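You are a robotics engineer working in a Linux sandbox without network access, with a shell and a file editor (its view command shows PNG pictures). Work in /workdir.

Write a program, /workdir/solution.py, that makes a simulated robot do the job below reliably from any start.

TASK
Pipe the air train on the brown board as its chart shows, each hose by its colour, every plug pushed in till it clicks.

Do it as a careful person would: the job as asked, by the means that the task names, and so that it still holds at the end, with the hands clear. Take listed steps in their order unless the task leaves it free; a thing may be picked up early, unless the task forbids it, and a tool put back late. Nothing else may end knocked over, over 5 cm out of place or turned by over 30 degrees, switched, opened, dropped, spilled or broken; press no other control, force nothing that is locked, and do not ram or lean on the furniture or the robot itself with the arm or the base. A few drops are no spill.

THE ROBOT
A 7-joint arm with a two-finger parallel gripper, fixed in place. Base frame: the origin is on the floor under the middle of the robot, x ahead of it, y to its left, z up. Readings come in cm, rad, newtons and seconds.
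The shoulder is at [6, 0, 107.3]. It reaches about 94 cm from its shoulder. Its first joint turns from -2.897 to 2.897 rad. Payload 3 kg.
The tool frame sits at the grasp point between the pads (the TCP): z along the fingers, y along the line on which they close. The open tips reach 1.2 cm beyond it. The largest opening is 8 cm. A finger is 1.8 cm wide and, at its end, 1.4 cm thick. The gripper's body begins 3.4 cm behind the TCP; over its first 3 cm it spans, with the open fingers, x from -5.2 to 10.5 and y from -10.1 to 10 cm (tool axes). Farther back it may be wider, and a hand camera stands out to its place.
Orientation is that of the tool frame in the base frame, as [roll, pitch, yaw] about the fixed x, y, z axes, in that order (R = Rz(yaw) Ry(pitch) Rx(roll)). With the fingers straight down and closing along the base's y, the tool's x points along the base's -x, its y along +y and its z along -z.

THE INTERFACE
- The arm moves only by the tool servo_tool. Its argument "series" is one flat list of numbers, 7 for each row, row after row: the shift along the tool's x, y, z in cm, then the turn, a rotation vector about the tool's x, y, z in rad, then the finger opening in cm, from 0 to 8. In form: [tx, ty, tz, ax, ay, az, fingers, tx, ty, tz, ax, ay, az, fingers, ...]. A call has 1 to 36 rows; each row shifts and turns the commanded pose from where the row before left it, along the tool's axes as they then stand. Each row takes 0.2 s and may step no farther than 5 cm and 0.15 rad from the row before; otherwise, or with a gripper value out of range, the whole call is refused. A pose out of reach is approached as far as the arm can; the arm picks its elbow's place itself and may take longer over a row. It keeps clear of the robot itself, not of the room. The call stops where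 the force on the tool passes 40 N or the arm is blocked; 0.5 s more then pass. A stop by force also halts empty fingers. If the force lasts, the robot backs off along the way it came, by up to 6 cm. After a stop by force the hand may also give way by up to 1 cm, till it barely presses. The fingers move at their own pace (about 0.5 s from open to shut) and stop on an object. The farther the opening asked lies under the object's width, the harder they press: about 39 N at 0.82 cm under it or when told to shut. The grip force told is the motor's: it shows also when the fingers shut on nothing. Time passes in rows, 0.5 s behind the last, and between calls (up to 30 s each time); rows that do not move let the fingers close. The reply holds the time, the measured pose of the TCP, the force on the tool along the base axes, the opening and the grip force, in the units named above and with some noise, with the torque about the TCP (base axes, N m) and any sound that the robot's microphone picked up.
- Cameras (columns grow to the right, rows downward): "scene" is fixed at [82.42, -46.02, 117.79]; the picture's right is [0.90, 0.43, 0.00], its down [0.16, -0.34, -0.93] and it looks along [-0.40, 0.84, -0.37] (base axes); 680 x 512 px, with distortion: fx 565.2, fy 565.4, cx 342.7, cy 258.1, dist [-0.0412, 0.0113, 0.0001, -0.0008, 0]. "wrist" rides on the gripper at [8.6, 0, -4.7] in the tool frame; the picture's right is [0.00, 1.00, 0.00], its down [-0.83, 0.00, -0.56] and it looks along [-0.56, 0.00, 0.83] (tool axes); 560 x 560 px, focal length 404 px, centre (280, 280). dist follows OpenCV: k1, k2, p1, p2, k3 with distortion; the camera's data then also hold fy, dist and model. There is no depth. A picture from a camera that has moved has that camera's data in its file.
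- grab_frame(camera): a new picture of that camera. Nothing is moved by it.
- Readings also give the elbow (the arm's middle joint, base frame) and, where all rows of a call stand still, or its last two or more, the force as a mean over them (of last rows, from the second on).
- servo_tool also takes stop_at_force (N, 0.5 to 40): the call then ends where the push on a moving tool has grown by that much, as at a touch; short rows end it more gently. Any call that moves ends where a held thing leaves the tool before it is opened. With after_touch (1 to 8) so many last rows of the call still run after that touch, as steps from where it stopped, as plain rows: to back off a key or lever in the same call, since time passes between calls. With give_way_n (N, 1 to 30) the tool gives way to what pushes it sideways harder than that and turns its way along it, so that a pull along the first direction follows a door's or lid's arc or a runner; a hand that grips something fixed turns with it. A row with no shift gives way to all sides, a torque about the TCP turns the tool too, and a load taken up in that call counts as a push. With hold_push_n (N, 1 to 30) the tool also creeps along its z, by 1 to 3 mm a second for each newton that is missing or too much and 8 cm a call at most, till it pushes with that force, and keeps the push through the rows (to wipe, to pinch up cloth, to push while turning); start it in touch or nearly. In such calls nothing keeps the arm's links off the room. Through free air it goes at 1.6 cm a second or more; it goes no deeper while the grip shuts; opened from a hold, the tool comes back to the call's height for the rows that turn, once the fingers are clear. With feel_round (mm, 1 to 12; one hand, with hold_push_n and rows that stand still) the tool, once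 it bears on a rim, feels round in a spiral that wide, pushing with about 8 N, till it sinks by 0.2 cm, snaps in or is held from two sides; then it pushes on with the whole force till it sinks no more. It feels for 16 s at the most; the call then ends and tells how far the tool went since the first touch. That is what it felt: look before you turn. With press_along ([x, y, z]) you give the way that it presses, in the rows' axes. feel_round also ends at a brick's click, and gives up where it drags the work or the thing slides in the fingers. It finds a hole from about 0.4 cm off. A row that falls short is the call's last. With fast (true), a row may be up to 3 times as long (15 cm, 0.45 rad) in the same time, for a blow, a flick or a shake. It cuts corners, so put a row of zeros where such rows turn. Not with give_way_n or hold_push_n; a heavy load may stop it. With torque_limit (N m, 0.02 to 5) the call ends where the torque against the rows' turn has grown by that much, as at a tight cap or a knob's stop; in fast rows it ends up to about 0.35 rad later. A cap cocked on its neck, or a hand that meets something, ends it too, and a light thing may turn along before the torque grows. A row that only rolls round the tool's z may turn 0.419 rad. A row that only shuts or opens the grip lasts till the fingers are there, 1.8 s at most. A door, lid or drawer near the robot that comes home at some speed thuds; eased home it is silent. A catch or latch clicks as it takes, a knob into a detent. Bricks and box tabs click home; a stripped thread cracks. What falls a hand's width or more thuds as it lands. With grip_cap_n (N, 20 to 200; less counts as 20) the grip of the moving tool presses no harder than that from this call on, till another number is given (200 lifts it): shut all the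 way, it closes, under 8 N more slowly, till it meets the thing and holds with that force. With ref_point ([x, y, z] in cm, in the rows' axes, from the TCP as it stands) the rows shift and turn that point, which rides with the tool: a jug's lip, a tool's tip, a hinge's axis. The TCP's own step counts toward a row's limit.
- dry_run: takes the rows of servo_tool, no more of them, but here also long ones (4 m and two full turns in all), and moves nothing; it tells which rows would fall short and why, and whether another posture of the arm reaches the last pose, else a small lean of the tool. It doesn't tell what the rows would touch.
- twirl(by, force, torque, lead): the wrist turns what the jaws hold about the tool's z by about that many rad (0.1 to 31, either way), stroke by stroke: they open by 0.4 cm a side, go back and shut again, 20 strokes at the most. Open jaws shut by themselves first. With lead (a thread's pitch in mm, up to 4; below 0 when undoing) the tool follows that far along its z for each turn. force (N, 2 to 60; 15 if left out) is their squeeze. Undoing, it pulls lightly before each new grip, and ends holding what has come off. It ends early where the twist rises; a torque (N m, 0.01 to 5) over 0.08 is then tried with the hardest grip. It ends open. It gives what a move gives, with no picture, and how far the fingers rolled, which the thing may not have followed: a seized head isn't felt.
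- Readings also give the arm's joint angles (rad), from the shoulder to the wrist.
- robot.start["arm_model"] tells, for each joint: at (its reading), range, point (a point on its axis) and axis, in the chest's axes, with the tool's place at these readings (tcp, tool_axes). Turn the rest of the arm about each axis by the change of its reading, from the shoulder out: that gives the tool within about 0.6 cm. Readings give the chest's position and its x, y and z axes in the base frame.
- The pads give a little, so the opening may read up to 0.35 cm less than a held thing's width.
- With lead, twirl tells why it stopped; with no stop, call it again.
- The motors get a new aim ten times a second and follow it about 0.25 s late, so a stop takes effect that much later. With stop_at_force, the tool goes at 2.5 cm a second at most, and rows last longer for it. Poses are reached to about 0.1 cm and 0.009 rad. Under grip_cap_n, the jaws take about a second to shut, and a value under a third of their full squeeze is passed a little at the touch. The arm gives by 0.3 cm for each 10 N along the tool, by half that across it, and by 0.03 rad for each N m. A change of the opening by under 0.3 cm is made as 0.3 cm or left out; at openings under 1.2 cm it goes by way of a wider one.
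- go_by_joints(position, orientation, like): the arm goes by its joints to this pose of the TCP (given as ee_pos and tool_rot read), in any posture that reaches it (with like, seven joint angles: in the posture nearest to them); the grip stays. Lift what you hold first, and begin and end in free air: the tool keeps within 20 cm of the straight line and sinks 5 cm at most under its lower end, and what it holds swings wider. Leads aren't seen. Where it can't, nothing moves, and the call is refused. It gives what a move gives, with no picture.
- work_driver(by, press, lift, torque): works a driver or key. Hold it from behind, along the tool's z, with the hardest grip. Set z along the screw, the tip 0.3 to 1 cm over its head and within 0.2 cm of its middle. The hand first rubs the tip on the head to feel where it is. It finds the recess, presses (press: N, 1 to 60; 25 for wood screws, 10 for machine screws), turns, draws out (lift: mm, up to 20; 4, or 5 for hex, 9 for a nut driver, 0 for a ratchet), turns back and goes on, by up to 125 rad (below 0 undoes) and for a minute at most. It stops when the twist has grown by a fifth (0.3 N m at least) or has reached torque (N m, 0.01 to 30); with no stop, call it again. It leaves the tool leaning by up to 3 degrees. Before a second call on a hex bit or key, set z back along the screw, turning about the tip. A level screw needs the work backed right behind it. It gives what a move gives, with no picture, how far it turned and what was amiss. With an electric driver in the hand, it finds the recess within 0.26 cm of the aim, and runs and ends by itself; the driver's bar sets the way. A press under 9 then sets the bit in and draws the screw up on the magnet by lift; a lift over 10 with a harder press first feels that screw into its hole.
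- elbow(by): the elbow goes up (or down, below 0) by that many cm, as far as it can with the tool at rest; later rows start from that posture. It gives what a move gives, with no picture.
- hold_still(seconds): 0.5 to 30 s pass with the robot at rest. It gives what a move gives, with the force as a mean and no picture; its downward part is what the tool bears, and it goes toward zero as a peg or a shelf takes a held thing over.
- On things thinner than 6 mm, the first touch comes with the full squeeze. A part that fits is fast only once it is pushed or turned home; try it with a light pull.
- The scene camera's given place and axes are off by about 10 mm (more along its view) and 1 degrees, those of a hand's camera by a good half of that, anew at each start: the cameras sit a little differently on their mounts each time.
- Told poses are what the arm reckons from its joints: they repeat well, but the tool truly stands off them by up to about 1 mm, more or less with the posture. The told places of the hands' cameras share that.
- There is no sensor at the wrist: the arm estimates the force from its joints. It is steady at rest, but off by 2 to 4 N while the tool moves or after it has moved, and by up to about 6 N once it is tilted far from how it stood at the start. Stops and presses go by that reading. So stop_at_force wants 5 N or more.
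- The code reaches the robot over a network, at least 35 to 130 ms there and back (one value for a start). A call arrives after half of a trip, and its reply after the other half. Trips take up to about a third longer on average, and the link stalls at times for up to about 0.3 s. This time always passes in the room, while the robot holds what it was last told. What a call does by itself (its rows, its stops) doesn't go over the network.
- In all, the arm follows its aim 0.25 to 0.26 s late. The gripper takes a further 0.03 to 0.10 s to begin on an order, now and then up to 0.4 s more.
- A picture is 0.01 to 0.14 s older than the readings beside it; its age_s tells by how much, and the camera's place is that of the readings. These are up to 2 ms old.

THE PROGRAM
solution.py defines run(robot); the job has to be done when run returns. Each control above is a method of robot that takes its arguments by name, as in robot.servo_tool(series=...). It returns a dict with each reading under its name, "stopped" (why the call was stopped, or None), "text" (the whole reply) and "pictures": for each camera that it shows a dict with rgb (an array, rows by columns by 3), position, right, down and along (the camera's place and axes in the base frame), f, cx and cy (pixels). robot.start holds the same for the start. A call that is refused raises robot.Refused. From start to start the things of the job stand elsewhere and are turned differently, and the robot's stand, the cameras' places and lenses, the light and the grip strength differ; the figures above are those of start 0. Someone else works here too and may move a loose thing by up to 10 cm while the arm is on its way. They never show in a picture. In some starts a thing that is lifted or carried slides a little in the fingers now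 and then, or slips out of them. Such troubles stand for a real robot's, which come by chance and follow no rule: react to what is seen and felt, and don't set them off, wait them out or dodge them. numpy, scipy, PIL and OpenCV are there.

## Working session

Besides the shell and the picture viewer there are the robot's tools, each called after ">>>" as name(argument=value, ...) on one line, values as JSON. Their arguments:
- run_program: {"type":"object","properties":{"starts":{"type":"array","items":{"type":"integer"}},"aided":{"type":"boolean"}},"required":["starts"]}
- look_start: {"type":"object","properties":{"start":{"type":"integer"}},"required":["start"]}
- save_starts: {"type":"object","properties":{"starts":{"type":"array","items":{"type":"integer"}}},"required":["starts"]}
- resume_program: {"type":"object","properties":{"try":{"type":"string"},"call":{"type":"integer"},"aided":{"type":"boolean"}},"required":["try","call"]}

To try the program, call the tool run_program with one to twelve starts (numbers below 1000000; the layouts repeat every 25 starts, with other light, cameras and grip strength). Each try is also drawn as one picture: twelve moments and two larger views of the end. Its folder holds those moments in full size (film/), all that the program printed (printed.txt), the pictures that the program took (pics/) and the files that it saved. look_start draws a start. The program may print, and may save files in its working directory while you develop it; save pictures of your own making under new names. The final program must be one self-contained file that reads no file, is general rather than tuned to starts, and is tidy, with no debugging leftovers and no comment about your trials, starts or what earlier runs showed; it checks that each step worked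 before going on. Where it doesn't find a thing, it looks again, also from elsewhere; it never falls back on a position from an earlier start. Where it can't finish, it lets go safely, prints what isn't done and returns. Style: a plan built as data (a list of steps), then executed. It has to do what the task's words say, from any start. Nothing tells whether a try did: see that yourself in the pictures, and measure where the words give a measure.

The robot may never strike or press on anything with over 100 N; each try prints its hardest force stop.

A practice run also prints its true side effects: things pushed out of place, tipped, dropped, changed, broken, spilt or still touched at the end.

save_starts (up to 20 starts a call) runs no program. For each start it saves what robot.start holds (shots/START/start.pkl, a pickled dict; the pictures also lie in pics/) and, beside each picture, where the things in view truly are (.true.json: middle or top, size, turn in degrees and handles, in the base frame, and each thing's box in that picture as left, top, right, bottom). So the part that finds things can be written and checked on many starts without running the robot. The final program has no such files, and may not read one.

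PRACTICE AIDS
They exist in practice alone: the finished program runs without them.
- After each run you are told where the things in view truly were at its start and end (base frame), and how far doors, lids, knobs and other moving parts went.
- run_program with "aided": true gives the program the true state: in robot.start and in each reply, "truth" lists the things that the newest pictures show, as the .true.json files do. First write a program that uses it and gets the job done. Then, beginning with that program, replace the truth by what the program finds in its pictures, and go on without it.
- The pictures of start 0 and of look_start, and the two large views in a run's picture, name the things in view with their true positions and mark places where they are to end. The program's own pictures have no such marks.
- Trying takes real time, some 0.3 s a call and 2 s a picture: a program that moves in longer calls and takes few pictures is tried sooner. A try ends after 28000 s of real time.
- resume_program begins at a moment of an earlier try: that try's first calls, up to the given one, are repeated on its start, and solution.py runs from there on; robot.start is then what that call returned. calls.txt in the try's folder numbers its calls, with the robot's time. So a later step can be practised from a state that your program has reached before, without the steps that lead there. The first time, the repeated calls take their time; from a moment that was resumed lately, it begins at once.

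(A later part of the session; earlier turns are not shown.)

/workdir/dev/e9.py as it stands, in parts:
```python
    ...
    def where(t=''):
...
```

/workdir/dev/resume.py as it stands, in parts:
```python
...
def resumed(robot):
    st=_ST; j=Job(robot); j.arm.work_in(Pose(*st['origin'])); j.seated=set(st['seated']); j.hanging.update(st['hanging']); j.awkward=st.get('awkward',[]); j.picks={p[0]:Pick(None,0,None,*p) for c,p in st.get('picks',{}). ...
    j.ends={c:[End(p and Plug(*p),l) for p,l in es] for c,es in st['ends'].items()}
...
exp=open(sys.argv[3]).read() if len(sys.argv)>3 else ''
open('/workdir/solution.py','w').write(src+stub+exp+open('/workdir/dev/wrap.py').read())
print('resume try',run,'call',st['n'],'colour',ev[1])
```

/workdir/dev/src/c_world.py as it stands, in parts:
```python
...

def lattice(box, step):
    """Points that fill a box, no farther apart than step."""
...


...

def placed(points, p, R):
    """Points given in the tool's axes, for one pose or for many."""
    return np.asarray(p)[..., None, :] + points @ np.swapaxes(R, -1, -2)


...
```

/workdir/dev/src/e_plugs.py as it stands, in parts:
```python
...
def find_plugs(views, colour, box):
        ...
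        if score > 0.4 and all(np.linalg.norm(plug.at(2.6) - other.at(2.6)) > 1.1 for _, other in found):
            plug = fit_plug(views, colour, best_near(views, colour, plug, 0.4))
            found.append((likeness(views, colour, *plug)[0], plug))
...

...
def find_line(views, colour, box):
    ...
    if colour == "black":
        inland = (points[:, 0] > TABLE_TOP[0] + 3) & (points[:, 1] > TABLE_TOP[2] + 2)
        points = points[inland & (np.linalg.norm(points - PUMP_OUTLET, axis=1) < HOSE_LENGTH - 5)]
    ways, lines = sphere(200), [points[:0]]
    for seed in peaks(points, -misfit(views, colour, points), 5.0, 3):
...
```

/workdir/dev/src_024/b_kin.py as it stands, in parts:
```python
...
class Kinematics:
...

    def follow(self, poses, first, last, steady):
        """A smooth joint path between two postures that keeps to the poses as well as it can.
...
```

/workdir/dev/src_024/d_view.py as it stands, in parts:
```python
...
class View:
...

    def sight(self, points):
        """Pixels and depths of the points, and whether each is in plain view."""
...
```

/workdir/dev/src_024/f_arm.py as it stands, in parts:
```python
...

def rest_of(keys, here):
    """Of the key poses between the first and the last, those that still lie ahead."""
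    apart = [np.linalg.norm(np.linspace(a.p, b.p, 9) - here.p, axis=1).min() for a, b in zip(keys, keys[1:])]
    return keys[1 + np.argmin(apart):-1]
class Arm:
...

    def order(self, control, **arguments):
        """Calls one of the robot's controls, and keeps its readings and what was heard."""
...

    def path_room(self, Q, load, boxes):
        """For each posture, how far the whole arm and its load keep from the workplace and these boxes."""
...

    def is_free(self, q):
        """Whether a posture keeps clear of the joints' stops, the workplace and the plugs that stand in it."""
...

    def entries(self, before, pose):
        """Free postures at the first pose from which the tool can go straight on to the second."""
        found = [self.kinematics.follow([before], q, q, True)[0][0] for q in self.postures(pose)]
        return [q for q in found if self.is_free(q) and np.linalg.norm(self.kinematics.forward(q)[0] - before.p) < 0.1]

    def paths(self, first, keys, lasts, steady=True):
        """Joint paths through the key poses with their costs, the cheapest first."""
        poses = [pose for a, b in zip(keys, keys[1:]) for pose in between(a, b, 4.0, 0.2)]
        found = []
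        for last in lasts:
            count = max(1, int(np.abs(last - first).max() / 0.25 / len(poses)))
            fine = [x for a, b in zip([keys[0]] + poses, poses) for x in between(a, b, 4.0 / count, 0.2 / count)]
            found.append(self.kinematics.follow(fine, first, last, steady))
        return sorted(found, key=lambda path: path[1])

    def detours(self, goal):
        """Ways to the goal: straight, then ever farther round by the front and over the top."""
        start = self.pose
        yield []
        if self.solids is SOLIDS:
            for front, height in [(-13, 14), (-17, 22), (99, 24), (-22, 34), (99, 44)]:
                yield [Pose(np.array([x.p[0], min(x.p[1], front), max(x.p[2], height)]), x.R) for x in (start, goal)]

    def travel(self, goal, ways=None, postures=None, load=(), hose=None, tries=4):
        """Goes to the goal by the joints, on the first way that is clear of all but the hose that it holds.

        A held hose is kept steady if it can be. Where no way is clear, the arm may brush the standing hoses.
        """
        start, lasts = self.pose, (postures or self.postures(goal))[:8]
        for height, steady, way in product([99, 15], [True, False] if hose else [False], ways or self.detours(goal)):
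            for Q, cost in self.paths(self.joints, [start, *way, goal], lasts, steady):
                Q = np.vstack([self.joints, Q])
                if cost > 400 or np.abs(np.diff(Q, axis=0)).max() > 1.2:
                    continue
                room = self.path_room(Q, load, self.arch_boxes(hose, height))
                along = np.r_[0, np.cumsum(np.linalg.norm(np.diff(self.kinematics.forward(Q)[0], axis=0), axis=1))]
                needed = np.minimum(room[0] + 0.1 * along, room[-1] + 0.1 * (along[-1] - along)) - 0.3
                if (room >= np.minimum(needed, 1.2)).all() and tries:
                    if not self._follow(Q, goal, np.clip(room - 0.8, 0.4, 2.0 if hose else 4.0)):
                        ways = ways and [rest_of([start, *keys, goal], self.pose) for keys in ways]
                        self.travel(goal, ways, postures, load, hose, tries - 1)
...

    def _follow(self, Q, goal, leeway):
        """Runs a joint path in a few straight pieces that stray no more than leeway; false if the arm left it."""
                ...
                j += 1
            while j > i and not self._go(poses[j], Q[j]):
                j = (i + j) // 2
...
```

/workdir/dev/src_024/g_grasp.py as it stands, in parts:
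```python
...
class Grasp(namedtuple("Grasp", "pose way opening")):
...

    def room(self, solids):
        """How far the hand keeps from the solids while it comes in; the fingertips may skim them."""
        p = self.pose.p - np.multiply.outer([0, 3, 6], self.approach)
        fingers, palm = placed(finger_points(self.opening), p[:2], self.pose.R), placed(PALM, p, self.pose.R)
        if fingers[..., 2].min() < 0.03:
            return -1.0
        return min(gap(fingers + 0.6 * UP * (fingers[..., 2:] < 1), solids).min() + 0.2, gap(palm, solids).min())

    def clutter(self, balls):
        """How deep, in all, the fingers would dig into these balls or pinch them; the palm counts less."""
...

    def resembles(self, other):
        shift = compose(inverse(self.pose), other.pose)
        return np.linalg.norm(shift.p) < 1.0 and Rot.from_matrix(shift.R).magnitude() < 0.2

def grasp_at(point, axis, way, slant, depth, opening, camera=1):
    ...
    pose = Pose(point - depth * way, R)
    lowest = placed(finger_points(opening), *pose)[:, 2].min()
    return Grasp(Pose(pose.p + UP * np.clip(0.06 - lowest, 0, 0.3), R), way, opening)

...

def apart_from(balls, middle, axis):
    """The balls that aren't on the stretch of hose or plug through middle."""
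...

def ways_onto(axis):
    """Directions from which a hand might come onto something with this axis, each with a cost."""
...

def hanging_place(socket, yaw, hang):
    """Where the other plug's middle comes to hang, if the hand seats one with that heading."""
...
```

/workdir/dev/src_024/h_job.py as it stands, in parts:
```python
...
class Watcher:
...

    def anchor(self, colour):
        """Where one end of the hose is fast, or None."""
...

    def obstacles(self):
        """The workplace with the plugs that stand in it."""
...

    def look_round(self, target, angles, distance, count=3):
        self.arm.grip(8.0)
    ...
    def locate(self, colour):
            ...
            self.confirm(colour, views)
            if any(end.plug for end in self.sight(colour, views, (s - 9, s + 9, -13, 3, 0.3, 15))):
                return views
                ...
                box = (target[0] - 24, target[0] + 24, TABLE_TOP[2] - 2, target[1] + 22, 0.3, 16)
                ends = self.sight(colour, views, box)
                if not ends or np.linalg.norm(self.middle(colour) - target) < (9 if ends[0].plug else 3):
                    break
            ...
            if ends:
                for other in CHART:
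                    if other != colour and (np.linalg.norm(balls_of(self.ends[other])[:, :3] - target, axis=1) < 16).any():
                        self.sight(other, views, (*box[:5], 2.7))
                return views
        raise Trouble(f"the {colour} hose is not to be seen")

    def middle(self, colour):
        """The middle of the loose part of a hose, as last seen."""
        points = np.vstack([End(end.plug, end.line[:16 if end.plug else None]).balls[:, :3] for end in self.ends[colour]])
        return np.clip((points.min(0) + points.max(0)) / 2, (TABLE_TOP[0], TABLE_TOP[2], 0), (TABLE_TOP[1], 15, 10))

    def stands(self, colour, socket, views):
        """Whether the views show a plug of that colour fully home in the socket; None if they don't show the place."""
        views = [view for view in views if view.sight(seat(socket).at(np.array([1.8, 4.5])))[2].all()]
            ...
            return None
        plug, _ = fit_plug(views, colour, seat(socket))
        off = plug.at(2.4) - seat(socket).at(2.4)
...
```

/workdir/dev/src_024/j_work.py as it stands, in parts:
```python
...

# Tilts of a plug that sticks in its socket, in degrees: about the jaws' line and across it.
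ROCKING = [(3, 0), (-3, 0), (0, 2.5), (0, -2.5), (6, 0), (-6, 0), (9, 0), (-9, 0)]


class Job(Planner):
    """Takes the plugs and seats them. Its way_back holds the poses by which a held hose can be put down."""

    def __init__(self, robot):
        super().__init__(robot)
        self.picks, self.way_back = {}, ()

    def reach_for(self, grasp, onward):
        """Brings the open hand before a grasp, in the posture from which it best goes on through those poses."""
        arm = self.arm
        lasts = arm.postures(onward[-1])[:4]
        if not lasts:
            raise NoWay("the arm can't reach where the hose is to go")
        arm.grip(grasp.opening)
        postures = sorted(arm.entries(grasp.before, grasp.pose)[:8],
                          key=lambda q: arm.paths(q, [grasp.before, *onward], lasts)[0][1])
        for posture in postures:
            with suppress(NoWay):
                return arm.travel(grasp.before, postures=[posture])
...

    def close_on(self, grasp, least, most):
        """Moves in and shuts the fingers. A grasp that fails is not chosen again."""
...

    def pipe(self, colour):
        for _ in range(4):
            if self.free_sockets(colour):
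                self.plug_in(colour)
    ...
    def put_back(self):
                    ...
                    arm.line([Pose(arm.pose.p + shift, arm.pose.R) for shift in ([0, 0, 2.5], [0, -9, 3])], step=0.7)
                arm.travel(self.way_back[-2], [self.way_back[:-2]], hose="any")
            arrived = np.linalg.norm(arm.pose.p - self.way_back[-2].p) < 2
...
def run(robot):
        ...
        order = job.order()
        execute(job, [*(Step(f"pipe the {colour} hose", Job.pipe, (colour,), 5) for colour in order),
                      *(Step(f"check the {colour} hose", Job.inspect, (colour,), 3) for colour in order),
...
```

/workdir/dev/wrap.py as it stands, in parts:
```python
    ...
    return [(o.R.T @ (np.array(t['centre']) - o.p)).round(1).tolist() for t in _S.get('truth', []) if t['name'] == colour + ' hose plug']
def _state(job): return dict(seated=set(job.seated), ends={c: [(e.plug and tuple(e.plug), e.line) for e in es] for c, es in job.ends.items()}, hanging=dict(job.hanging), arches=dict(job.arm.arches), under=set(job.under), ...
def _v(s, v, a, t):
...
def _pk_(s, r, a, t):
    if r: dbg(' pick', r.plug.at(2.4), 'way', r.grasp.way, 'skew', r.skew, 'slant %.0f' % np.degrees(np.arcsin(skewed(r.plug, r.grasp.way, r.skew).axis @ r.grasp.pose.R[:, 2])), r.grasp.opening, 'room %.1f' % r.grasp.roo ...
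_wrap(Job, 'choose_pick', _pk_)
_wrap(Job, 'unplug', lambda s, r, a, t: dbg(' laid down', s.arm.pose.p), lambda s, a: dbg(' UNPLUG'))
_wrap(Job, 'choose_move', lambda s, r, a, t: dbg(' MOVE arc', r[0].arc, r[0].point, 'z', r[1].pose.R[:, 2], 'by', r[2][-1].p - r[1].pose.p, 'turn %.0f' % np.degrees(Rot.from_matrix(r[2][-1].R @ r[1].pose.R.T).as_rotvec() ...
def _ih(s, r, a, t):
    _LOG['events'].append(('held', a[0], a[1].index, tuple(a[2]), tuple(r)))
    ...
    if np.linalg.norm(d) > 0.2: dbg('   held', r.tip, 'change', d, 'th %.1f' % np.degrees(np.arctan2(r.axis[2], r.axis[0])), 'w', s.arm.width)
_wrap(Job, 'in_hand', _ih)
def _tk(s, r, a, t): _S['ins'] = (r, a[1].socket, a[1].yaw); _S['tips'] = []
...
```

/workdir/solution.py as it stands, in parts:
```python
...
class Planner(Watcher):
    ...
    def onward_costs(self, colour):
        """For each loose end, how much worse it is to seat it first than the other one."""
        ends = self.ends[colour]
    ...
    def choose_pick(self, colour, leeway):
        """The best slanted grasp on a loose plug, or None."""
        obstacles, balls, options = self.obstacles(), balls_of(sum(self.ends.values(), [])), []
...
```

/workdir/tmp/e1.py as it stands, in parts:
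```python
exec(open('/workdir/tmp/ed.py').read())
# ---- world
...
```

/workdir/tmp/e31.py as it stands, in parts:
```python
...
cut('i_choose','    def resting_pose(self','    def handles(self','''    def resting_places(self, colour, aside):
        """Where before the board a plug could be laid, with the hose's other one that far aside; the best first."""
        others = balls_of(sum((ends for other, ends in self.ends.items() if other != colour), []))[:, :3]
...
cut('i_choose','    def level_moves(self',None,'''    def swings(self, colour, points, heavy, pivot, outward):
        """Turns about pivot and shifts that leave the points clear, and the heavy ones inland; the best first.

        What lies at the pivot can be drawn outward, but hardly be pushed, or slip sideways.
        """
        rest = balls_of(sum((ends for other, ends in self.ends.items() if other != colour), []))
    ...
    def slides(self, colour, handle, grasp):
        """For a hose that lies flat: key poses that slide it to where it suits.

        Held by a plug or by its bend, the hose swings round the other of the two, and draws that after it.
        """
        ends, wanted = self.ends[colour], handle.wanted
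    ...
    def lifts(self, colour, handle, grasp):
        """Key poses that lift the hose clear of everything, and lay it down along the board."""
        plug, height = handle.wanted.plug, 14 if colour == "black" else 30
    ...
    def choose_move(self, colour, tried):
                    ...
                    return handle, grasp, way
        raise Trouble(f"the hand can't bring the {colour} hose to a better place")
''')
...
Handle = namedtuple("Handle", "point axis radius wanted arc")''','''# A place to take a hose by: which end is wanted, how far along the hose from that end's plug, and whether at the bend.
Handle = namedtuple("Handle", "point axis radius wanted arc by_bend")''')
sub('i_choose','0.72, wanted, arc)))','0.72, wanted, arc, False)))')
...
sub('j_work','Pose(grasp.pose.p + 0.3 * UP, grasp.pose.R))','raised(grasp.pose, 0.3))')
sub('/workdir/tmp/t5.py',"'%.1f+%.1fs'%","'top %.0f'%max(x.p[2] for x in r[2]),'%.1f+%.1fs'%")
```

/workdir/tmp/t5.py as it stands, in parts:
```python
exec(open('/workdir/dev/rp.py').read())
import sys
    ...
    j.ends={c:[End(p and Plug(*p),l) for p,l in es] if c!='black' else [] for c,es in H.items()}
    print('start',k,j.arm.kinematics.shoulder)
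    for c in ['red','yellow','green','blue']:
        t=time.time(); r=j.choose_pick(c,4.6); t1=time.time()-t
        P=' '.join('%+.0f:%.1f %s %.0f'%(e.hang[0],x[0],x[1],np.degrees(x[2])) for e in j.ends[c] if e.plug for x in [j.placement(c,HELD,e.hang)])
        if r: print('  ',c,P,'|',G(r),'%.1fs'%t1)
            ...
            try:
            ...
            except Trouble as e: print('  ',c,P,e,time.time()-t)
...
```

```bash
cd /workdir && cat > tmp/e2.py <<'E'
exec(open('/workdir/tmp/ed.py').read())
# ---- world
s=open('/workdir/dev/src/c_world.py').read()
s+='''

def hand_points(opening):
    return wires((*finger_boxes(opening), *PALM_BOXES, WRIST_BOX), 2.6)


def lowest_tip(pose, opening):
    return placed(wires(finger_boxes(opening), 9), *pose)[:, 2].min()
'''
open('/workdir/dev/src/c_world.py','w').write(s)
sub('b_kin','''    def follow(self, poses''','''    def nudged(self, q, pose):
        """The posture that q becomes if the tool goes straight to a pose nearby."""
        return self.follow([pose], q, q, True)[0][0]

    def follow(self, poses''')
# ---- arm
cut('f_arm','\n\ndef placed(','\n\ndef rest_of','''
# A joint path, how far the arm keeps from everything along it, and its cost.
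Route = namedtuple("Route", "Q room cost")
''')
cut('f_arm','    def path_room(','    def is_free','''    def path_room(self, Q, hand, boxes):
        """For each posture, how far arm and hand keep from the workplace and these boxes; None if not far enough.

        Near its ends, a path may be as tight as they are.
        """
        p, R, _, _ = self.kinematics.forward(Q)
        room = np.minimum(gap(placed(hand, p, R), np.vstack([self.solids, *boxes])).min(1), self.link_room(Q, boxes))
        along = np.r_[0, np.cumsum(np.linalg.norm(np.diff(p, axis=0), axis=1))]
        needed = np.minimum(room[0] + 0.1 * along, room[-1] + 0.1 * (along[-1] - along)) - 0.3
        return room if (room >= np.minimum(needed, 1.2)).all() else None

''')
cut('f_arm','    def entries(','    def _follow','''    def entries(self, before, pose):
        """Free postures at the first pose from which the tool can go straight on to the second."""
        found = [self.kinematics.nudged(q, before) for q in self.postures(pose)]
        return [q for q in found if self.is_free(q) and np.linalg.norm(self.kinematics.forward(q)[0] - before.p) < 0.1]

    def paths(self, first, keys, lasts, steady):
        """Joint paths through the key poses, the cheapest first: each with its cost and how far the tool turns off."""
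        poses = [pose for a, b in zip(keys, keys[1:]) for pose in between(a, b, 4.0, 0.2)]
        found = []
        for last in lasts:
            count = max(1, int(np.abs(last - first).max() / 0.25 / len(poses)))
            fine = [x for a, b in zip([keys[0]] + poses, poses) for x in between(a, b, 4.0 / count, 0.2 / count)]
            Q, cost = self.kinematics.follow(fine, first, last, steady)
            off = Rot.from_matrix(self.kinematics.forward(Q)[1] @ np.array([x.R.T for x in fine]))
            found.append((np.vstack([first, Q]), cost, off.magnitude().max()))
        return sorted(found, key=lambda path: path[1])

    def route(self, first, ways, lasts, load=(), hose=None):
        """The first way of key poses on which the arm is clear of all but the hose that it holds, or None.

        A held hose is kept steady if it can be, and never twisted if its other end is fast.
        Where no way is clear, the arm may brush the standing hoses.
        """
        hand, brushing = np.vstack([hand_points(1.5 if hose else self.opening), *load]), None
        for rank, (steady, keys) in enumerate(product([True, False] if hose else [False], ways)):
            for Q, cost, off in self.paths(first, keys, lasts, steady):
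                if cost > 400 or np.abs(np.diff(Q, axis=0)).max() > 1.2 or (hose in self.arches and off > 1.2):
                    continue
                if (room := self.path_room(Q, hand, self.arch_boxes(hose))) is not None:
                    return Route(Q, room, cost + 15 * rank)
                if not brushing and (room := self.path_room(Q, hand, self.arch_boxes(hose, 15))) is not None:
                    brushing = Route(Q, room, cost + 200)
        return brushing

    def entries_for(self, grasp, ways, hose, load=()):
        """Postures before a grasp from which the hose can be carried on by one of the ways, the best first."""
        lasts = self.postures(ways[0][-1])[:4]
        routes = [(q, self.route(self.kinematics.nudged(q, ways[0][0]), ways, lasts, load, hose))
                  for q in self.entries(grasp.before, grasp.pose)[:6 * bool(lasts)]]
        return [q for q, _ in sorted((x for x in routes if x[1]), key=lambda x: x[1].cost)]

    def detours(self, goal):
        """Ways to the goal: straight, then ever farther round by the front and over the top."""
        yield []
        if self.solids is SOLIDS:
            for front, height in [(-13, 14), (-17, 22), (99, 24), (-22, 34), (99, 44)]:
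                yield [Pose(np.array([p[0], min(p[1], front), max(p[2], height)]), R) for p, R in (self.pose, goal)]

    def travel(self, goal, ways=None, postures=None, load=(), hose=None):
        """Goes to the goal by the joints, through the poses of one of the ways."""
        lasts = (postures or self.postures(goal))[:8]
        for _ in range(4):
            keyed = [[self.pose, *way, goal] for way in ways or self.detours(goal)]
            if not (route := self.route(self.joints, keyed, lasts, load, hose)):
                break
            if self._follow(route.Q, goal, np.clip(route.room - 0.8, 0.4, 2.0 if hose else 4.0)):
                return
            ways = ways and [rest_of(keys, self.pose) for keys in keyed]
        raise NoWay("the arm finds no clear way to its next pose")

''')
sub('f_arm','''            while j > i and not self._go''','''            # With the upper arm upright, the robot may settle in quite another posture.
            while i + 1 < j < len(Q) - 1 and abs(Q[j, 1]) < 0.06:
                j -= 1
            while j > i and not self._go''')
# ---- grasps
cut('g_grasp','    def room(','    def clutter','''    def room(self, solids):
        """How far the hand keeps from the solids while it comes in; the fingertips may skim the table."""
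        p, R = self.pose.p - np.multiply.outer([0, 1.5, 3, 6], self.approach), self.pose.R
        if lowest_tip(self.pose, self.opening) < 0.03:
            return -1.0
        fingers = clearance(finger_boxes(self.opening), 0.5, p[:3], R, solids[1:])
        return min(fingers + 0.1, clearance(PALM_BOXES, 1.2, p, R, solids))

''')
sub('g_grasp','''    lowest = placed(finger_points(opening), *pose)[:, 2].min()
    return Grasp(Pose(pose.p + UP * np.clip(0.06 - lowest, 0, 0.3), R), way, opening)''','''    return Grasp(raised(pose, np.clip(0.06 - lowest_tip(pose, opening), 0, 0.3)), way, opening)''')
cut('g_grasp','def apart_from','def ways_onto','')
sub('g_grasp','''    def resembles(self, other):
        shift = compose(inverse(self.pose), other.pose)
        return np.linalg.norm(shift.p) < 1.0 and Rot.from_matrix(shift.R).magnitude() < 0.2''','''    def resembles(self, other, angle=0.2):
        shift = compose(inverse(self.pose), other.pose)
        return np.linalg.norm(shift.p) < 1.0 and Rot.from_matrix(shift.R).magnitude() < angle''')
sub('g_grasp','def hanging_place(','''def carry_ways(grasp, plug, goal, high=False):
    """Lists of key poses that take a grasped plug upright and to the goal: before the units, then high over them."""
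    hangs = plug.axis[2] < -0.7
    first = Pose(grasp.pose.p + (2 * UP if hangs else -4 * grasp.way), grasp.pose.R)
    facing = grasp.way if hangs else -plug.axis
    R = upright(plug.moved(inverse(grasp.pose)), np.arctan2(-facing[0], facing[1]), UP).R
    s, d, z = first.p
    before_board, ways = np.clip(s, BOARD[0] - 12, BOARD[1] + 12), []
    for front, higher in [] if high else [(-8.5, 0), (-11.5, 0), (-14.5, 0), (-14.5, 6)][1 - hangs:]:
        height = max(goal.p[2], z) + higher
        place = np.array([s, np.clip(d, -14.5, front) if s == before_board or d < front else d, height])
        ways.append([first, *[Pose(np.r_[place[:2], z], first.R)] * int(hangs), Pose(place, R),
                     *[Pose(np.array([before_board, front, height]), R)] * int(s != before_board),
                     Pose(np.array([goal.p[0], min(goal.p[1], front), height]), goal.R), goal])
    for front, higher in [(-13, 9), (-16, 15)]:
        height = max(goal.p[2], z) + higher
        ways.append([first, *(Pose(np.array([s, x, height]), first.R) for x in (d, min(d, front))),
                     Pose(np.array([goal.p[0], front, height]), goal.R), goal])
    return ways


def hanging_place(''')
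# ---- watcher
cut('h_job','    def obstacles(','    def look_round','''    def obstacles(self, but=()):
        """The workplace with the plugs that stand in it."""
        standing = [(s - r, s + r, -r, r, z, z + height) for s, _, z in map(SOCKETS.get, self.seated - set(but))
                    for r, height in [(0.8, 2.4), (0.45, 3.4), (0.2, 4.4)]]
        return np.vstack([SOLIDS, *standing])

    def look_from(self, pose):
        """A view from that pose, or None where the hand has no room or the arm can't get there."""
        arm = self.arm
        if gap(placed(hand_points(8.0), *pose), np.vstack([arm.solids, *arm.arch_boxes()])).min() > 1.5:
            with suppress(NoWay):
                arm.travel(pose)
                return arm.view()
        return None

''')
cut('h_job','    def sight(','    def order(','''    def sight(self, colour, views, box, plugless=False):
        """Notes the hose's loose ends if the views show a plug in the box; with plugless, else any stretch of it."""
        ends = find_ends(views, colour, box, self.obstacles(), len(self.free_sockets(colour)))
        if plugless and not ends and len(line := find_line(views, colour, box)) > 12:
            anchor = self.anchor(colour)
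            backward = anchor is not None and np.linalg.norm(line[[0, -1], :2] - anchor[:2], axis=1).argmax()
            ends = [End(None, line[::-1] if backward else line)]
        self.ends[colour] = ends or self.ends[colour]
        return ends

    def find_hoses(self):
        """Notes where each hose lies, and which lies under which."""
        self.arm.arches["black"] = PUMP_OUTLET + [[-1, 0, 3], [-3, 0, 4]]
        views = [view for station in STATIONS for view in self.look_round(station, FROM_ABOVE, 38, 2)]
        found = [colour for colour in CHART if self.sight(colour, views, (*TABLE_TOP[:3], 22, 0.3, 2.4), True)]
        hidden = {(a, b): hidden_by(views, b, self.ends[a]) for a, b in permutations(found, 2) if b != "black"}
        self.under = {(a, b) for a, b in hidden if hidden[a, b] > hidden.get((b, a), 9) + 0.3}

''')
sub('h_job','if any(end.plug for end in self.sight(colour, views, (s - 9, s + 9, -13, 3, 0.3, 15))):','if self.sight(colour, views, (s - 9, s + 9, -13, 3, 0.3, 15)):')
sub('h_job','ends = self.sight(colour, views, box)\n','ends = self.sight(colour, views, box, True)\n')
cut('h_job','                for other in CHART:','    def stands','''                for other in CHART:
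                    near = np.linalg.norm(balls_of(self.ends[other])[:, :3] - target, axis=1) < 16
                    if other != colour and near.any():
                        self.sight(other, views, (*box[:5], 2.7))
                return views
        raise Trouble(f"the {colour} hose is not to be seen")

    def middle(self, colour):
        """The middle of the loose part of a hose, as last seen."""
        points = balls_of(End(plug, line[:16] if plug else line) for plug, line in self.ends[colour])[:, :3]
        return np.clip((points.min(0) + points.max(0)) / 2, (TABLE_TOP[0], TABLE_TOP[2], 0), (TABLE_TOP[1], 15, 10))

''')
sub('h_job','plug, _ = fit_plug(','plug = fit_plug(')
sub('h_job','''"""Whether the views show a plug of that colour fully home in the socket; None if they don't show the place."""''','''"""Whether the views show a plug of that colour home in the socket; None if they don't show the place."""''')
sub('h_job','''    def anchor(self''','''    def other_balls(self, colour):
        return balls_of(end for other, ends in self.ends.items() if other != colour for end in ends)

    def anchor(self''')
E
python tmp/e2.py
cat > dev/src/i_choose.py <<'E'


# ---------------------------------------------------------------- choosing how to take and where to put

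# A plug to take: how the jaws are skewed on it, the grasp, how its other end will hang (None if that is fast),
# and the socket that it stands in, if any; then the postures to come in, its new socket and the hand's heading there.
Pick = namedtuple("Pick", "plug skew grasp hang out_of postures socket yaw", defaults=[None] * 4)
# A place to take a hose by: which end is wanted, how far along the hose from that end's plug, and whether at the bend.
Handle = namedtuple("Handle", "point axis radius wanted arc by_bend")
# A hose to move: its handle, the grasp, the postures to come in, and the key poses to its new place.
Move = namedtuple("Move", "handle grasp postures way")
SLIDE_HEIGHT = 4.0
# Where a held plug's tip waits, from its socket.
WAITING = np.array([0.0, -8.5, 2.5])


def best_first(options, *tests):
    """Yields (cost, thing) in the order of the costs. Each test gives a further cost and a new thing, or None."""
    queue = sorted((cost, rank, 0, thing) for rank, (cost, thing) in enumerate(options))
    while queue:
        cost, rank, passed, thing = heapq.heappop(queue)
        if passed == len(tests):
            yield cost, thing
        elif result := tests[passed](thing):
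            heapq.heappush(queue, (cost + result[0], rank, passed + 1, result[1]))


class Planner(Watcher):
    """Chooses grasps and ways. It remembers grasps that missed, handles that were tried, and awkward hangs."""

    def __init__(self, robot):
        super().__init__(robot)
        self.missed, self.awkward = [], []
        self.tried = {colour: [] for colour in CHART}

    def placements(self, colour, held, hang):
        """Sockets and headings for the held plug that hand and arm reach with ease, with costs, the best first."""
        free, options = self.free_sockets(colour) if hang is None else CHART[colour], []
        obstacles = self.obstacles(free)
        hoses = np.vstack([np.zeros((0, 3)), *(line for other, line in self.arm.arches.items() if other != colour)])
        for socket, yaw in product(free, np.radians(np.arange(-80, 81, 10))):
            pose = upright(held, yaw, seat(socket).tip)
            brushed = gap((hoses - pose.p) @ pose.R, [*PALM_BOXES, WRIST_BOX]) < HOSE_RADIUS
            cost = abs(yaw) + 0.06 * brushed.sum()
            if hang is not None:
                cost += hanging_cost(socket, free[1 - free.index(socket)], yaw, hang)
                cost += 4 * sum(np.linalg.norm((hanging_place(socket, yaw, hang) - x)[:2]) < 2.5 for x in self.awkward)
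            options.append((cost, (socket, yaw)))

        def room(place):
            pose = upright(held, place[1], seat(place[0]).tip)
            least = clearance((*finger_boxes(2.0), *PALM_BOXES), 0.6, *pose, obstacles)
            return 60 * max(0.0, 0.3 - least), place

        def ease(place):
            poses = [upright(held, place[1], tip) for tip in (seat(place[0]).tip, SOCKETS[place[0]] + WAITING)]
            least = min(max(map(self.arm.kinematics.margin, self.arm.postures(pose)), default=0) for pose in poses)
            return least and (10 * max(0.0, 0.4 - least), place)

        return best_first(options, room, ease)

    def completed(self, colour, pick):
        """The pick with a socket to which the arm can carry the plug, and the cost of that; or None."""
        plug = skewed(pick.plug, pick.grasp.way, pick.skew)
        held = plug.moved(inverse(pick.grasp.pose))
        for cost, (socket, yaw) in islice(self.placements(colour, held, pick.hang), 3):
            ways = carry_ways(pick.grasp, plug, upright(held, yaw, SOCKETS[socket] + WAITING), pick.out_of)
            if postures := self.arm.entries_for(pick.grasp, ways, colour, [held.tip]):
                return cost, pick._replace(postures=postures, socket=socket, yaw=yaw)
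        return None

    def onward_costs(self, colour):
        """For each loose end, how much worse it is to seat it first than the other one."""
        ends = self.ends[colour]
        if self.anchor(colour) is not None or not ends[0].plug:
            return np.zeros(len(ends))
        hangs = [end.hang for end in ends] + [np.array([-np.sign(ends[0].hang[0]) * HANG_ASIDE, 0, -HANG_LOWER])]
        costs = np.array([next(self.placements(colour, HELD, hang), [99])[0] for hang in hangs[:2]])
        return (costs - costs.min())[:len(ends)]

    def choose_pick(self, colour):
        """The best slanted grasp on a loose plug, or None."""
        obstacles, balls, options, blocked = self.obstacles(), balls_of(sum(self.ends.values(), [])), [], []
        for end, onward in zip(self.ends[colour], self.onward_costs(colour)):
            if not end.plug or onward > 4.6 + 2.5 * len(self.tried[colour]):
                continue
            around = end.without_stretch(balls, end.plug.at(2.4))
            hang = end.hang if self.anchor(colour) is None else None
            for (way, cost), skew, slant, opening in product(
                    ways_onto(end.plug.axis), (0, 8, -8, 16, -16, 24, -24), (45, 49, 40, 54, 35, 59), (3.4, 2.4)):
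                cost += onward + abs(skew) / 8 + abs(slant - 45) / 6 + 0.6 * (opening < 3)
                if opening > 2.1 + 0.035 * abs(skew):
                    options.append((cost, (end, around, hang, way, skew, np.radians(slant), opening)))

        def fits(option):
            end, around, hang, way, skew, slant, opening = option
            grasp = plug_grasp(skewed(end.plug, way, skew), way, slant, opening)
            # A plug that hangs swings away as soon as the gripper's body touches its hose.
            pushes = max(0.0, 0.35 * (end.plug.axis[2] < -0.5) - grasp.hose_room(end.line[:12]))
            missed = sum(map(grasp.resembles, self.missed))
            if pushes > 0.45 or missed > 1 or not self.arm.kinematics.may_reach(grasp.pose):
                return None
            if (clutter := grasp.clutter(around)) > 0.2 or (room := grasp.room(obstacles)) < 0.2:
                return None
            cost = 6 * clutter + 8 * pushes + 2 * missed + (3 + 6 * bool(self.missed)) * max(0.0, 0.7 - room)
            return cost, Pick(end.plug, skew, grasp, hang)

        for _, pick in best_first(options, fits):
            if len(blocked) < 6 and not any(pick.grasp.resembles(grasp, 0.35) for grasp in blocked):
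                if self.arm.entries(pick.grasp.before, pick.grasp.pose):
                    if result := self.completed(colour, pick):
                        return result[1]
                    blocked.append(pick.grasp)
        return None

    def choose_reseat(self, colour):
        """A grasp on the hose's one seated plug, to seat it anew so that the other one hangs within reach; or None."""
        other, = self.free_sockets(colour)
        socket, = self.seated & set(CHART[colour])
        toward = np.sign(SOCKETS[other] - SOCKETS[socket])[0]
        places = [end.plug.at(2.4) for end in self.ends[colour] if end.plug and end.plug.axis[2] < -0.5]
        places += [self.hanging[colour], SOCKETS[socket] + [toward * HANG_ASIDE, 0, -HANG_LOWER]]
        place = next(x for x in places if x is not None)
        self.awkward.append(place)
        balls, options = balls_of(end for end in self.ends[colour] if end.plug), []
        for yaw in np.radians(np.arange(-50, 51, 10)):
            grasp = plug_grasp(seat(socket), heading(yaw), SLANT, 2.2)
            pick = Pick(seat(socket), 0, grasp, turn(-yaw * UP) @ (place - SOCKETS[socket] - UP), socket)
            clutter = grasp.clutter(balls[np.linalg.norm(balls[:, :2] - SOCKETS[socket][:2], axis=1) > 1.2])
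            if grasp.room(self.obstacles([socket])) > 0.3 and clutter < 0.5:
                cost = next(self.placements(colour, HELD, pick.hang), [99])[0]
                options.append((cost + abs(yaw) + 6 * clutter + 2 * sum(map(grasp.resembles, self.missed)), pick))
        results = (self.completed(colour, pick) for _, pick in best_first(options))
        return next((result[1] for result in results if result), None)

    def suits(self, plug):
        """Whether a plug that lay about so could be grasped slantwise and turned upright, with some leeway."""
        level = Plug(np.r_[plug.tip[:2], 0.72], unit(plug.axis * [1, 1, 0]))
        grasps = [plug_grasp(skewed(level, UP, skew), -UP) for skew in (0, -20, 20)]
        return (level.axis[1] < 0.5 and all(self.arm.kinematics.may_reach(grasp.before, 3.5) for grasp in grasps)
                and clearance(PALM_BOXES, 1.2, *grasps[0].pose, SOLIDS[1:]) > 1.2 and grasps[0].room(SOLIDS) > 0.5
                and all(self.arm.postures(grasp.pose) for grasp in grasps))

    def resting_places(self, colour, aside):
        """Where before the board a plug could be laid, with the hose's other one that far aside; the best first."""
        others, places = self.other_balls(colour)[:, :3], []
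        for s, sign in product(range(-5, 50, 5), (1, -1)):
            plug, partner = (Plug(np.array([s, -13 + sign * share * aside, 1.1]), np.array([sign, 0, 0.0]))
                             for share in (-0.35, 0.35))
            cost = (np.abs(others - plug.at(10))[:, :2] < [15, 9]).all(1).sum() + abs(s - 25)
            if colour != "black" or (s < 10 and sign > 0):
                places.append((cost + 50 * (not self.suits(plug)) + 25 * (not self.suits(partner)), plug))
        return [plug for _, plug in best_first(places)]

    def handles(self, colour):
        """Places on the table to take the hose by, each with a cost."""
        ends, loose, flat, out = self.ends[colour], self.anchor(colour) is None, lies_flat(self.ends[colour]), []
        for wanted, onward in zip(ends, self.onward_costs(colour)):
            for end in ends:
                if end.plug:
                    arc = -2 if end is wanted else HOSE_LENGTH + 2
                    out.append((onward + 3 * (not flat) + 5 * (arc > 0),
                                Handle(end.plug.at(2.7), end.plug.axis, 0.72, wanted, arc, False)))
            first = 0 if wanted.plug or not loose else max(0, HOSE_LENGTH - len(wanted.line)) // 2
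            for k in range(2, min(len(wanted.line) - 2, HOSE_LENGTH if loose else 13)):
                point, axis, arc = wanted.line[k], unit(wanted.line[k - 1] - wanted.line[k + 1]), first + k
                if 0 < point[2] < 1.0:
                    point, axis = np.r_[point[:2], HOSE_RADIUS], unit(axis * [1, 1, 0])
                off_middle = abs(arc - HOSE_LENGTH / 2)
                out.append((onward + min(1.5 + arc / 4 + 3 * (loose and not flat), 3 + off_middle / 2, 7),
                            Handle(point, axis, HOSE_RADIUS, wanted, arc, loose and off_middle < 10)))
        return [(cost, handle) for cost, handle in out if handle.point[2] > 0 and inland(handle.point) > 0.5]

    def handle_grasps(self, colour):
        """Handles, each with a grasp by which the hose can be moved, the best first."""
        obstacles, balls, options = self.obstacles(), balls_of(sum(self.ends.values(), [])), []
        for (cost, handle), skew, slant, camera in product(
                self.handles(colour), (0, 20, -20), np.radians([0, 25, -25, 48, -48]), (1, -1)):
            cost += 2 * sum(np.linalg.norm(handle.point - x) < 2.5 for x in self.tried[colour])
            options.append((cost + abs(slant) * 2 + abs(skew) / 12, (handle, skew, slant, camera)))

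        def fits(option):
            handle, skew, slant, camera = option
            way, opening = ways_onto(handle.axis)[0][0], 2 * handle.radius + 1.3 + 0.03 * abs(skew)
            depth = 1.2 * np.cos(slant) + 0.9 * abs(np.sin(slant)) - min(0.8, handle.point[2] - 0.06)
            axis = turn(way * np.radians(skew)) @ handle.axis
            grasp = grasp_at(handle.point, axis, way, slant, depth, opening, camera)
            if not self.arm.kinematics.may_reach(grasp.before) or grasp.room(obstacles) < 0.4:
                return None
            end = min(self.ends[colour], key=lambda end: np.linalg.norm(end.balls[:, :3] - handle.point, axis=1).min())
            return 5 * grasp.clutter(end.without_stretch(balls, handle.point)), (handle, grasp)

        return ((handle, grasp) for _, (handle, grasp) in best_first(options, fits)
                if self.arm.entries(grasp.before, grasp.pose))

    def swings(self, colour, points, heavy, pivot, outward):
        """Turns about pivot and shifts that leave the points clear, and the heavy ones inland; the best first.

        What lies at the pivot can be drawn outward, but hardly be pushed, or slip sideways.
        """
        rest = cKDTree(np.vstack([self.other_balls(colour)[:, :2], [999, 999]]))
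        anchor, options = self.anchor(colour), []
        for angle in np.radians(np.arange(-96, 97, 6)):
            spin = turn(UP * angle)
            shifts = lattice((-1, 24, -1, 1, 0, 0), 1.0) @ frame(UP, spin @ outward).T
            moved = (pivot + shifts[:, None] + (points - pivot) @ spin.T) * [1, 1, 0]
            fine = (gap(moved, [BOARD, CHART_STAND]).min(1) > 1.0) & (inland(moved) > np.where(heavy, 3.0, -8)).all(1)
            if anchor is not None:
                fine &= np.linalg.norm(moved[:, 0] - anchor, axis=1) < HOSE_LENGTH - 5
            crowding = np.maximum(0, 3.5 - rest.query(moved[..., :2], distance_upper_bound=4)[0]) * (1 + 3 * heavy)
            costs = np.linalg.norm(moved - points * [1, 1, 0], axis=2).mean(1) + 8 * crowding.mean(1)
            costs += (np.maximum(0, np.where(heavy, 6, 1) - inland(moved)) * np.where(heavy, 1.6, 0.6)).max(1)
            options += [(cost, (angle, shift)) for cost, shift in zip(costs[fine], shifts[fine]) if cost < 32]
        return [swing for _, swing in best_first(options)]

    def slides(self, colour, handle, grasp):
        """For a hose that lies flat: key poses that slide it to where it suits.

        Held by a plug or by its bend, the hose swings round the other of the two, and draws that after it.
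        """
        ends, wanted = self.ends[colour], handle.wanted
        plug = wanted.plug or Plug(wanted.line[0], unit(wanted.line[0] - wanted.line[2]))
        plugs = [end.plug.at(back) for end in ends if end.plug for back in (1.0, 3.0)]
        points = np.vstack([*plugs, wanted.line[:HOSE_LENGTH if self.anchor(colour) is None else 8:3]])
        pivot = plug.at(2.4) if handle.by_bend else wanted.line[:HOSE_LENGTH // 2 + 1][-1]
        beside = [plug.at(2.4) - end.plug.at(2.4) for end in ends if end.plug and end is not wanted]
        heavy = np.arange(len(points)) < len(plugs)
        for angle, shift in self.swings(colour, points, heavy, pivot, handle.point - pivot):
            motions = [sliding(pivot, angle * share, shift * share) for share in np.linspace(0, 1, 5)]
            step = plug.moved(motions[-1]).at(2.4) - plug.at(2.4)
            parted = all(np.linalg.norm(x) > 3.6 or (step @ unit(x) > 4.5 and handle.arc < 9) for x in beside)
            clear = min(gap(placed(points * [1, 1, 0], *motion), BOARD).min() for motion in motions[2:]) > -0.1
            if np.linalg.norm(step) + 12 * abs(angle) > 4 and parted and clear and self.suits(plug.moved(motions[-1])):
                poses = [compose(motion, grasp.pose) for motion in motions]
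                yield [raised(pose, SLIDE_HEIGHT) for pose in poses] + poses[-1:]

    def lifts(self, colour, handle, grasp):
        """Key poses that lift the hose clear of everything, and lay it down along the board."""
        plug, height = handle.wanted.plug, 14 if colour == "black" else 30
        aside = handle.wanted.hang[0] * np.sign(HOSE_LENGTH / 2 - handle.arc) if plug else HANG_ASIDE
        hold = compose(inverse(Pose(handle.point, frame(grasp.way, handle.axis))), grasp.pose)
        first, back = raised(grasp.pose, SLIDE_HEIGHT), SLEEVE_END + min(handle.arc, HOSE_LENGTH - handle.arc)
        for place, side in product(self.resting_places(colour, np.copysign(HANG_ASIDE, aside)), (1, -1)):
            if handle.by_bend:
                goal = compose(Pose(place.at(19), frame(-UP, side * heading(0))), hold)
                over = Pose(goal.p + 14 * place.axis + (height - 5) * UP, goal.R)
            else:
                goal = compose(Pose(place.at(back), frame(-UP, place.axis)), hold)
                over = raised(goal, height)
            drawn = 8 * (side < 0) * unit((self.arm.kinematics.shoulder - first.p) * [1, 1, 0])
            yield [first, Pose(np.r_[(first.p + drawn)[:2], over.p[2] + 3], first.R), over, raised(goal, 3), goal]

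    def choose_move(self, colour):
        """How to take the hose to a better place. It is slid if it lies flat, till that has been tried enough."""
        grasps = list(islice(self.handle_grasps(colour), 10))
        kinds = [self.slides, self.lifts] if len(self.tried[colour]) < 3 else [self.lifts, self.slides]
        for ways, (handle, grasp) in product(kinds if lies_flat(self.ends[colour]) else [self.lifts], grasps):
            reached = (way for way in islice(ways(colour, handle, grasp), 16) if all(
                Grasp(pose, -UP, grasp.opening).room(SOLIDS) > 0.3 and self.arm.postures(pose) for pose in way[::-1]))
            for way in islice(reached, 3):
                if postures := self.arm.entries_for(grasp, [way[:-1]], colour):
                    return Move(handle, grasp, postures, way)
        raise Trouble(f"the hand can't bring the {colour} hose to a better place")
E
cat > tmp/e3.py <<'E'
exec(open('/workdir/tmp/ed.py').read())
sub('c_world','def lattice(','''def inland(points):
    """How far each point lies from the table's front and side edges."""
    s, d = points[..., 0], points[..., 1]
    return np.min([s - TABLE_TOP[0], TABLE_TOP[1] - s, d - TABLE_TOP[2]], 0)


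def lattice(''')
cut('e_plugs','        inland = (','    ways, lines','''        points = points[(inland(points) > 2) & (np.linalg.norm(points - PUMP_OUTLET, axis=1) < HOSE_LENGTH - 5)]
''')
cut('j_work','# Tilts of a plug','    def close_on','''# Tilts of a plug that sticks in its socket, in degrees: about the jaws' line and across it.
ROCKING = [(3, 0), (-3, 0), (0, 2.5), (0, -2.5)]
REST = np.zeros(6)


class Job(Planner):
    """Takes the plugs and seats them. Its way_back holds the poses by which the held hose can be put down."""

    def __init__(self, robot):
        super().__init__(robot)
        self.holding, self.way_back = None, ()

    def reach_for(self, grasp, postures):
        """Brings the open hand before a grasp, in the first of the postures that the arm can get into."""
        self.arm.grip(grasp.opening)
        for posture in postures:
            with suppress(NoWay):
                return self.arm.travel(grasp.before, postures=[posture])
        self.missed.append(grasp)
        raise NoWay("the arm can't get to the hose")

''')
cut('j_work','    def close_on','    def pipe(','''    def close_on(self, colour, grasp, least, most):
        """Moves in and shuts the fingers on something of about that width."""
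        arm = self.arm
        self.missed.append(grasp)
        arm.line([Pose(grasp.pose.p - 1.5 * grasp.approach, grasp.pose.R)], stop_at_force=12)
        arm.line([grasp.pose], step=0.3, stop_at_force=12)
        if np.linalg.norm(arm.pose.p - grasp.pose.p) > 0.45:
            raise Trouble("the open hand stopped short of its grasp")
        arm.grip(0.0)
        if not least < arm.width < most:
            raise Trouble(f"the fingers closed to {arm.width:.2f} cm")
        self.holding, self.missed = colour, []

    def let_go(self, opening, way):
        """Opens the fingers and draws the hand back."""
        self.arm.grip(opening)
        self.holding, self.way_back = None, ()
        self.arm.line([Pose(self.arm.pose.p - 6 * way, self.arm.pose.R)], step=1.0)

    def move_hose(self, colour):
        """Brings a hose whose plugs can't be grasped slantwise to a better place."""
        arm, (handle, grasp, postures, way) = self.arm, self.choose_move(colour)
        self.tried[colour].append(handle.point)
        self.reach_for(grasp, postures)
        if misfit([arm.view()], colour, handle.point[None])[0] > 0.6:
            raise Trouble(f"the {colour} hose is no longer where it was")
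        self.close_on(colour, grasp, 0.25, 2 * handle.radius + 0.4)
        self.way_back = (way[0], grasp.pose)
        arm.line(way[:1], step=1.0)
        arm.travel(way[-2], [way[1:-2]], hose=colour)
        arm.line([raised(way[-1], 0.1)], step=0.5, stop_at_force=10)
        self.ends[colour] = [end.moved(compose(way[-1], inverse(grasp.pose))) for end in self.ends[colour]]
        self.let_go(grasp.opening, unit(way[-1].R[:, 2] - UP * (way[-1].p[2] < 3)))

    def prepare(self, colour):
        """Finds a plug of the hose to take, and moves the hose if need be. Returns the pick and the views."""
        for _ in range(4):
            views = self.locate(colour)
            if pick := self.choose_pick(colour):
                return pick, views
            if not self.seated & set(CHART[colour]):
                self.move_hose(colour)
            elif pick := self.choose_reseat(colour):
                return pick, views
        raise Trouble(f"no plug of the {colour} hose can be grasped")

    def in_hand(self, colour, expected, wary=True):
        """Looks at the held plug, and gives it in the tool's axes. If wary, a blur or a slight turn isn't believed."""
        view = self.arm.view()
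        plug, sharp = fit_held(view, expected.moved(view.tool))
        held = plug.moved(inverse(view.tool))
        if likeness([view], colour, *plug) < 0.55 or not 2.85 < held.tip @ held.axis < 4.5:
            raise Trouble(f"the {colour} plug doesn't sit right in the fingers")
        if wary and sharp < 28:
            return expected
        turned = held.axis - expected.axis
        return Plug(held.tip, unit(expected.axis + turned * (ramp(np.linalg.norm(turned), 0.06, 0.04) if wary else 1)))

    def take(self, colour, pick, views):
        """Takes the plug and holds it upright before its socket. Returns how it is held."""
        arm, grasp, plug = self.arm, pick.grasp, skewed(pick.plug, pick.grasp.way, pick.skew)
        self.reach_for(grasp, pick.postures)
        if not pick.out_of:
            view, slant = arm.view(), np.arcsin(plug.axis @ grasp.pose.R[:, 2])
            if likeness([view], colour, *pick.plug) < 0.55:
                raise Trouble(f"the {colour} plug is no longer where it was")
            plug = skewed(fit_plug(views + [view], colour, pick.plug), grasp.way, pick.skew)
            grasp = plug_grasp(plug, grasp.way, slant, grasp.opening)
        self.close_on(colour, grasp, 1.2, 1.7)
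        tip, axis = plug.moved(inverse(arm.pose))
        held = Plug(tip * [1, 0, 1], unit(axis * [1, 0, 1]))
        goal = upright(held, pick.yaw, SOCKETS[pick.socket] + WAITING)
        ways = carry_ways(grasp, plug, goal, pick.out_of)
        if pick.out_of:
            self.note_out(colour, pick.out_of)
            down = plug_grasp(self.resting_places(colour, pick.hang[0])[0], -UP).pose
            self.way_back = (ways[0][-2], raised(down, 14), raised(down, 3), down)
        else:
            self.in_hand(colour, held)
            self.way_back = (*ways[0][-3::-1], raised(grasp.pose, 0.3))
        arm.line(ways[0][:1], step=0.5 if pick.out_of else 1.0)
        arm.travel(goal, [way[1:-1] for way in ways], load=[held.tip], hose=colour)
        return self.in_hand(colour, held)

    def press(self, rows, force, **options):
        """Presses the held plug down through the rows; true once it has clicked."""
        arm = self.arm
        arm.servo(rows, hold_push_n=force, press_along=(-UP @ arm.pose.R).tolist(), **options)
        if arm.width < 1.1:
            raise Trouble(f"the {self.holding} plug left the fingers")
        return "snap" in arm.sounds

    def try_socket(self, held, socket, yaw, wide):
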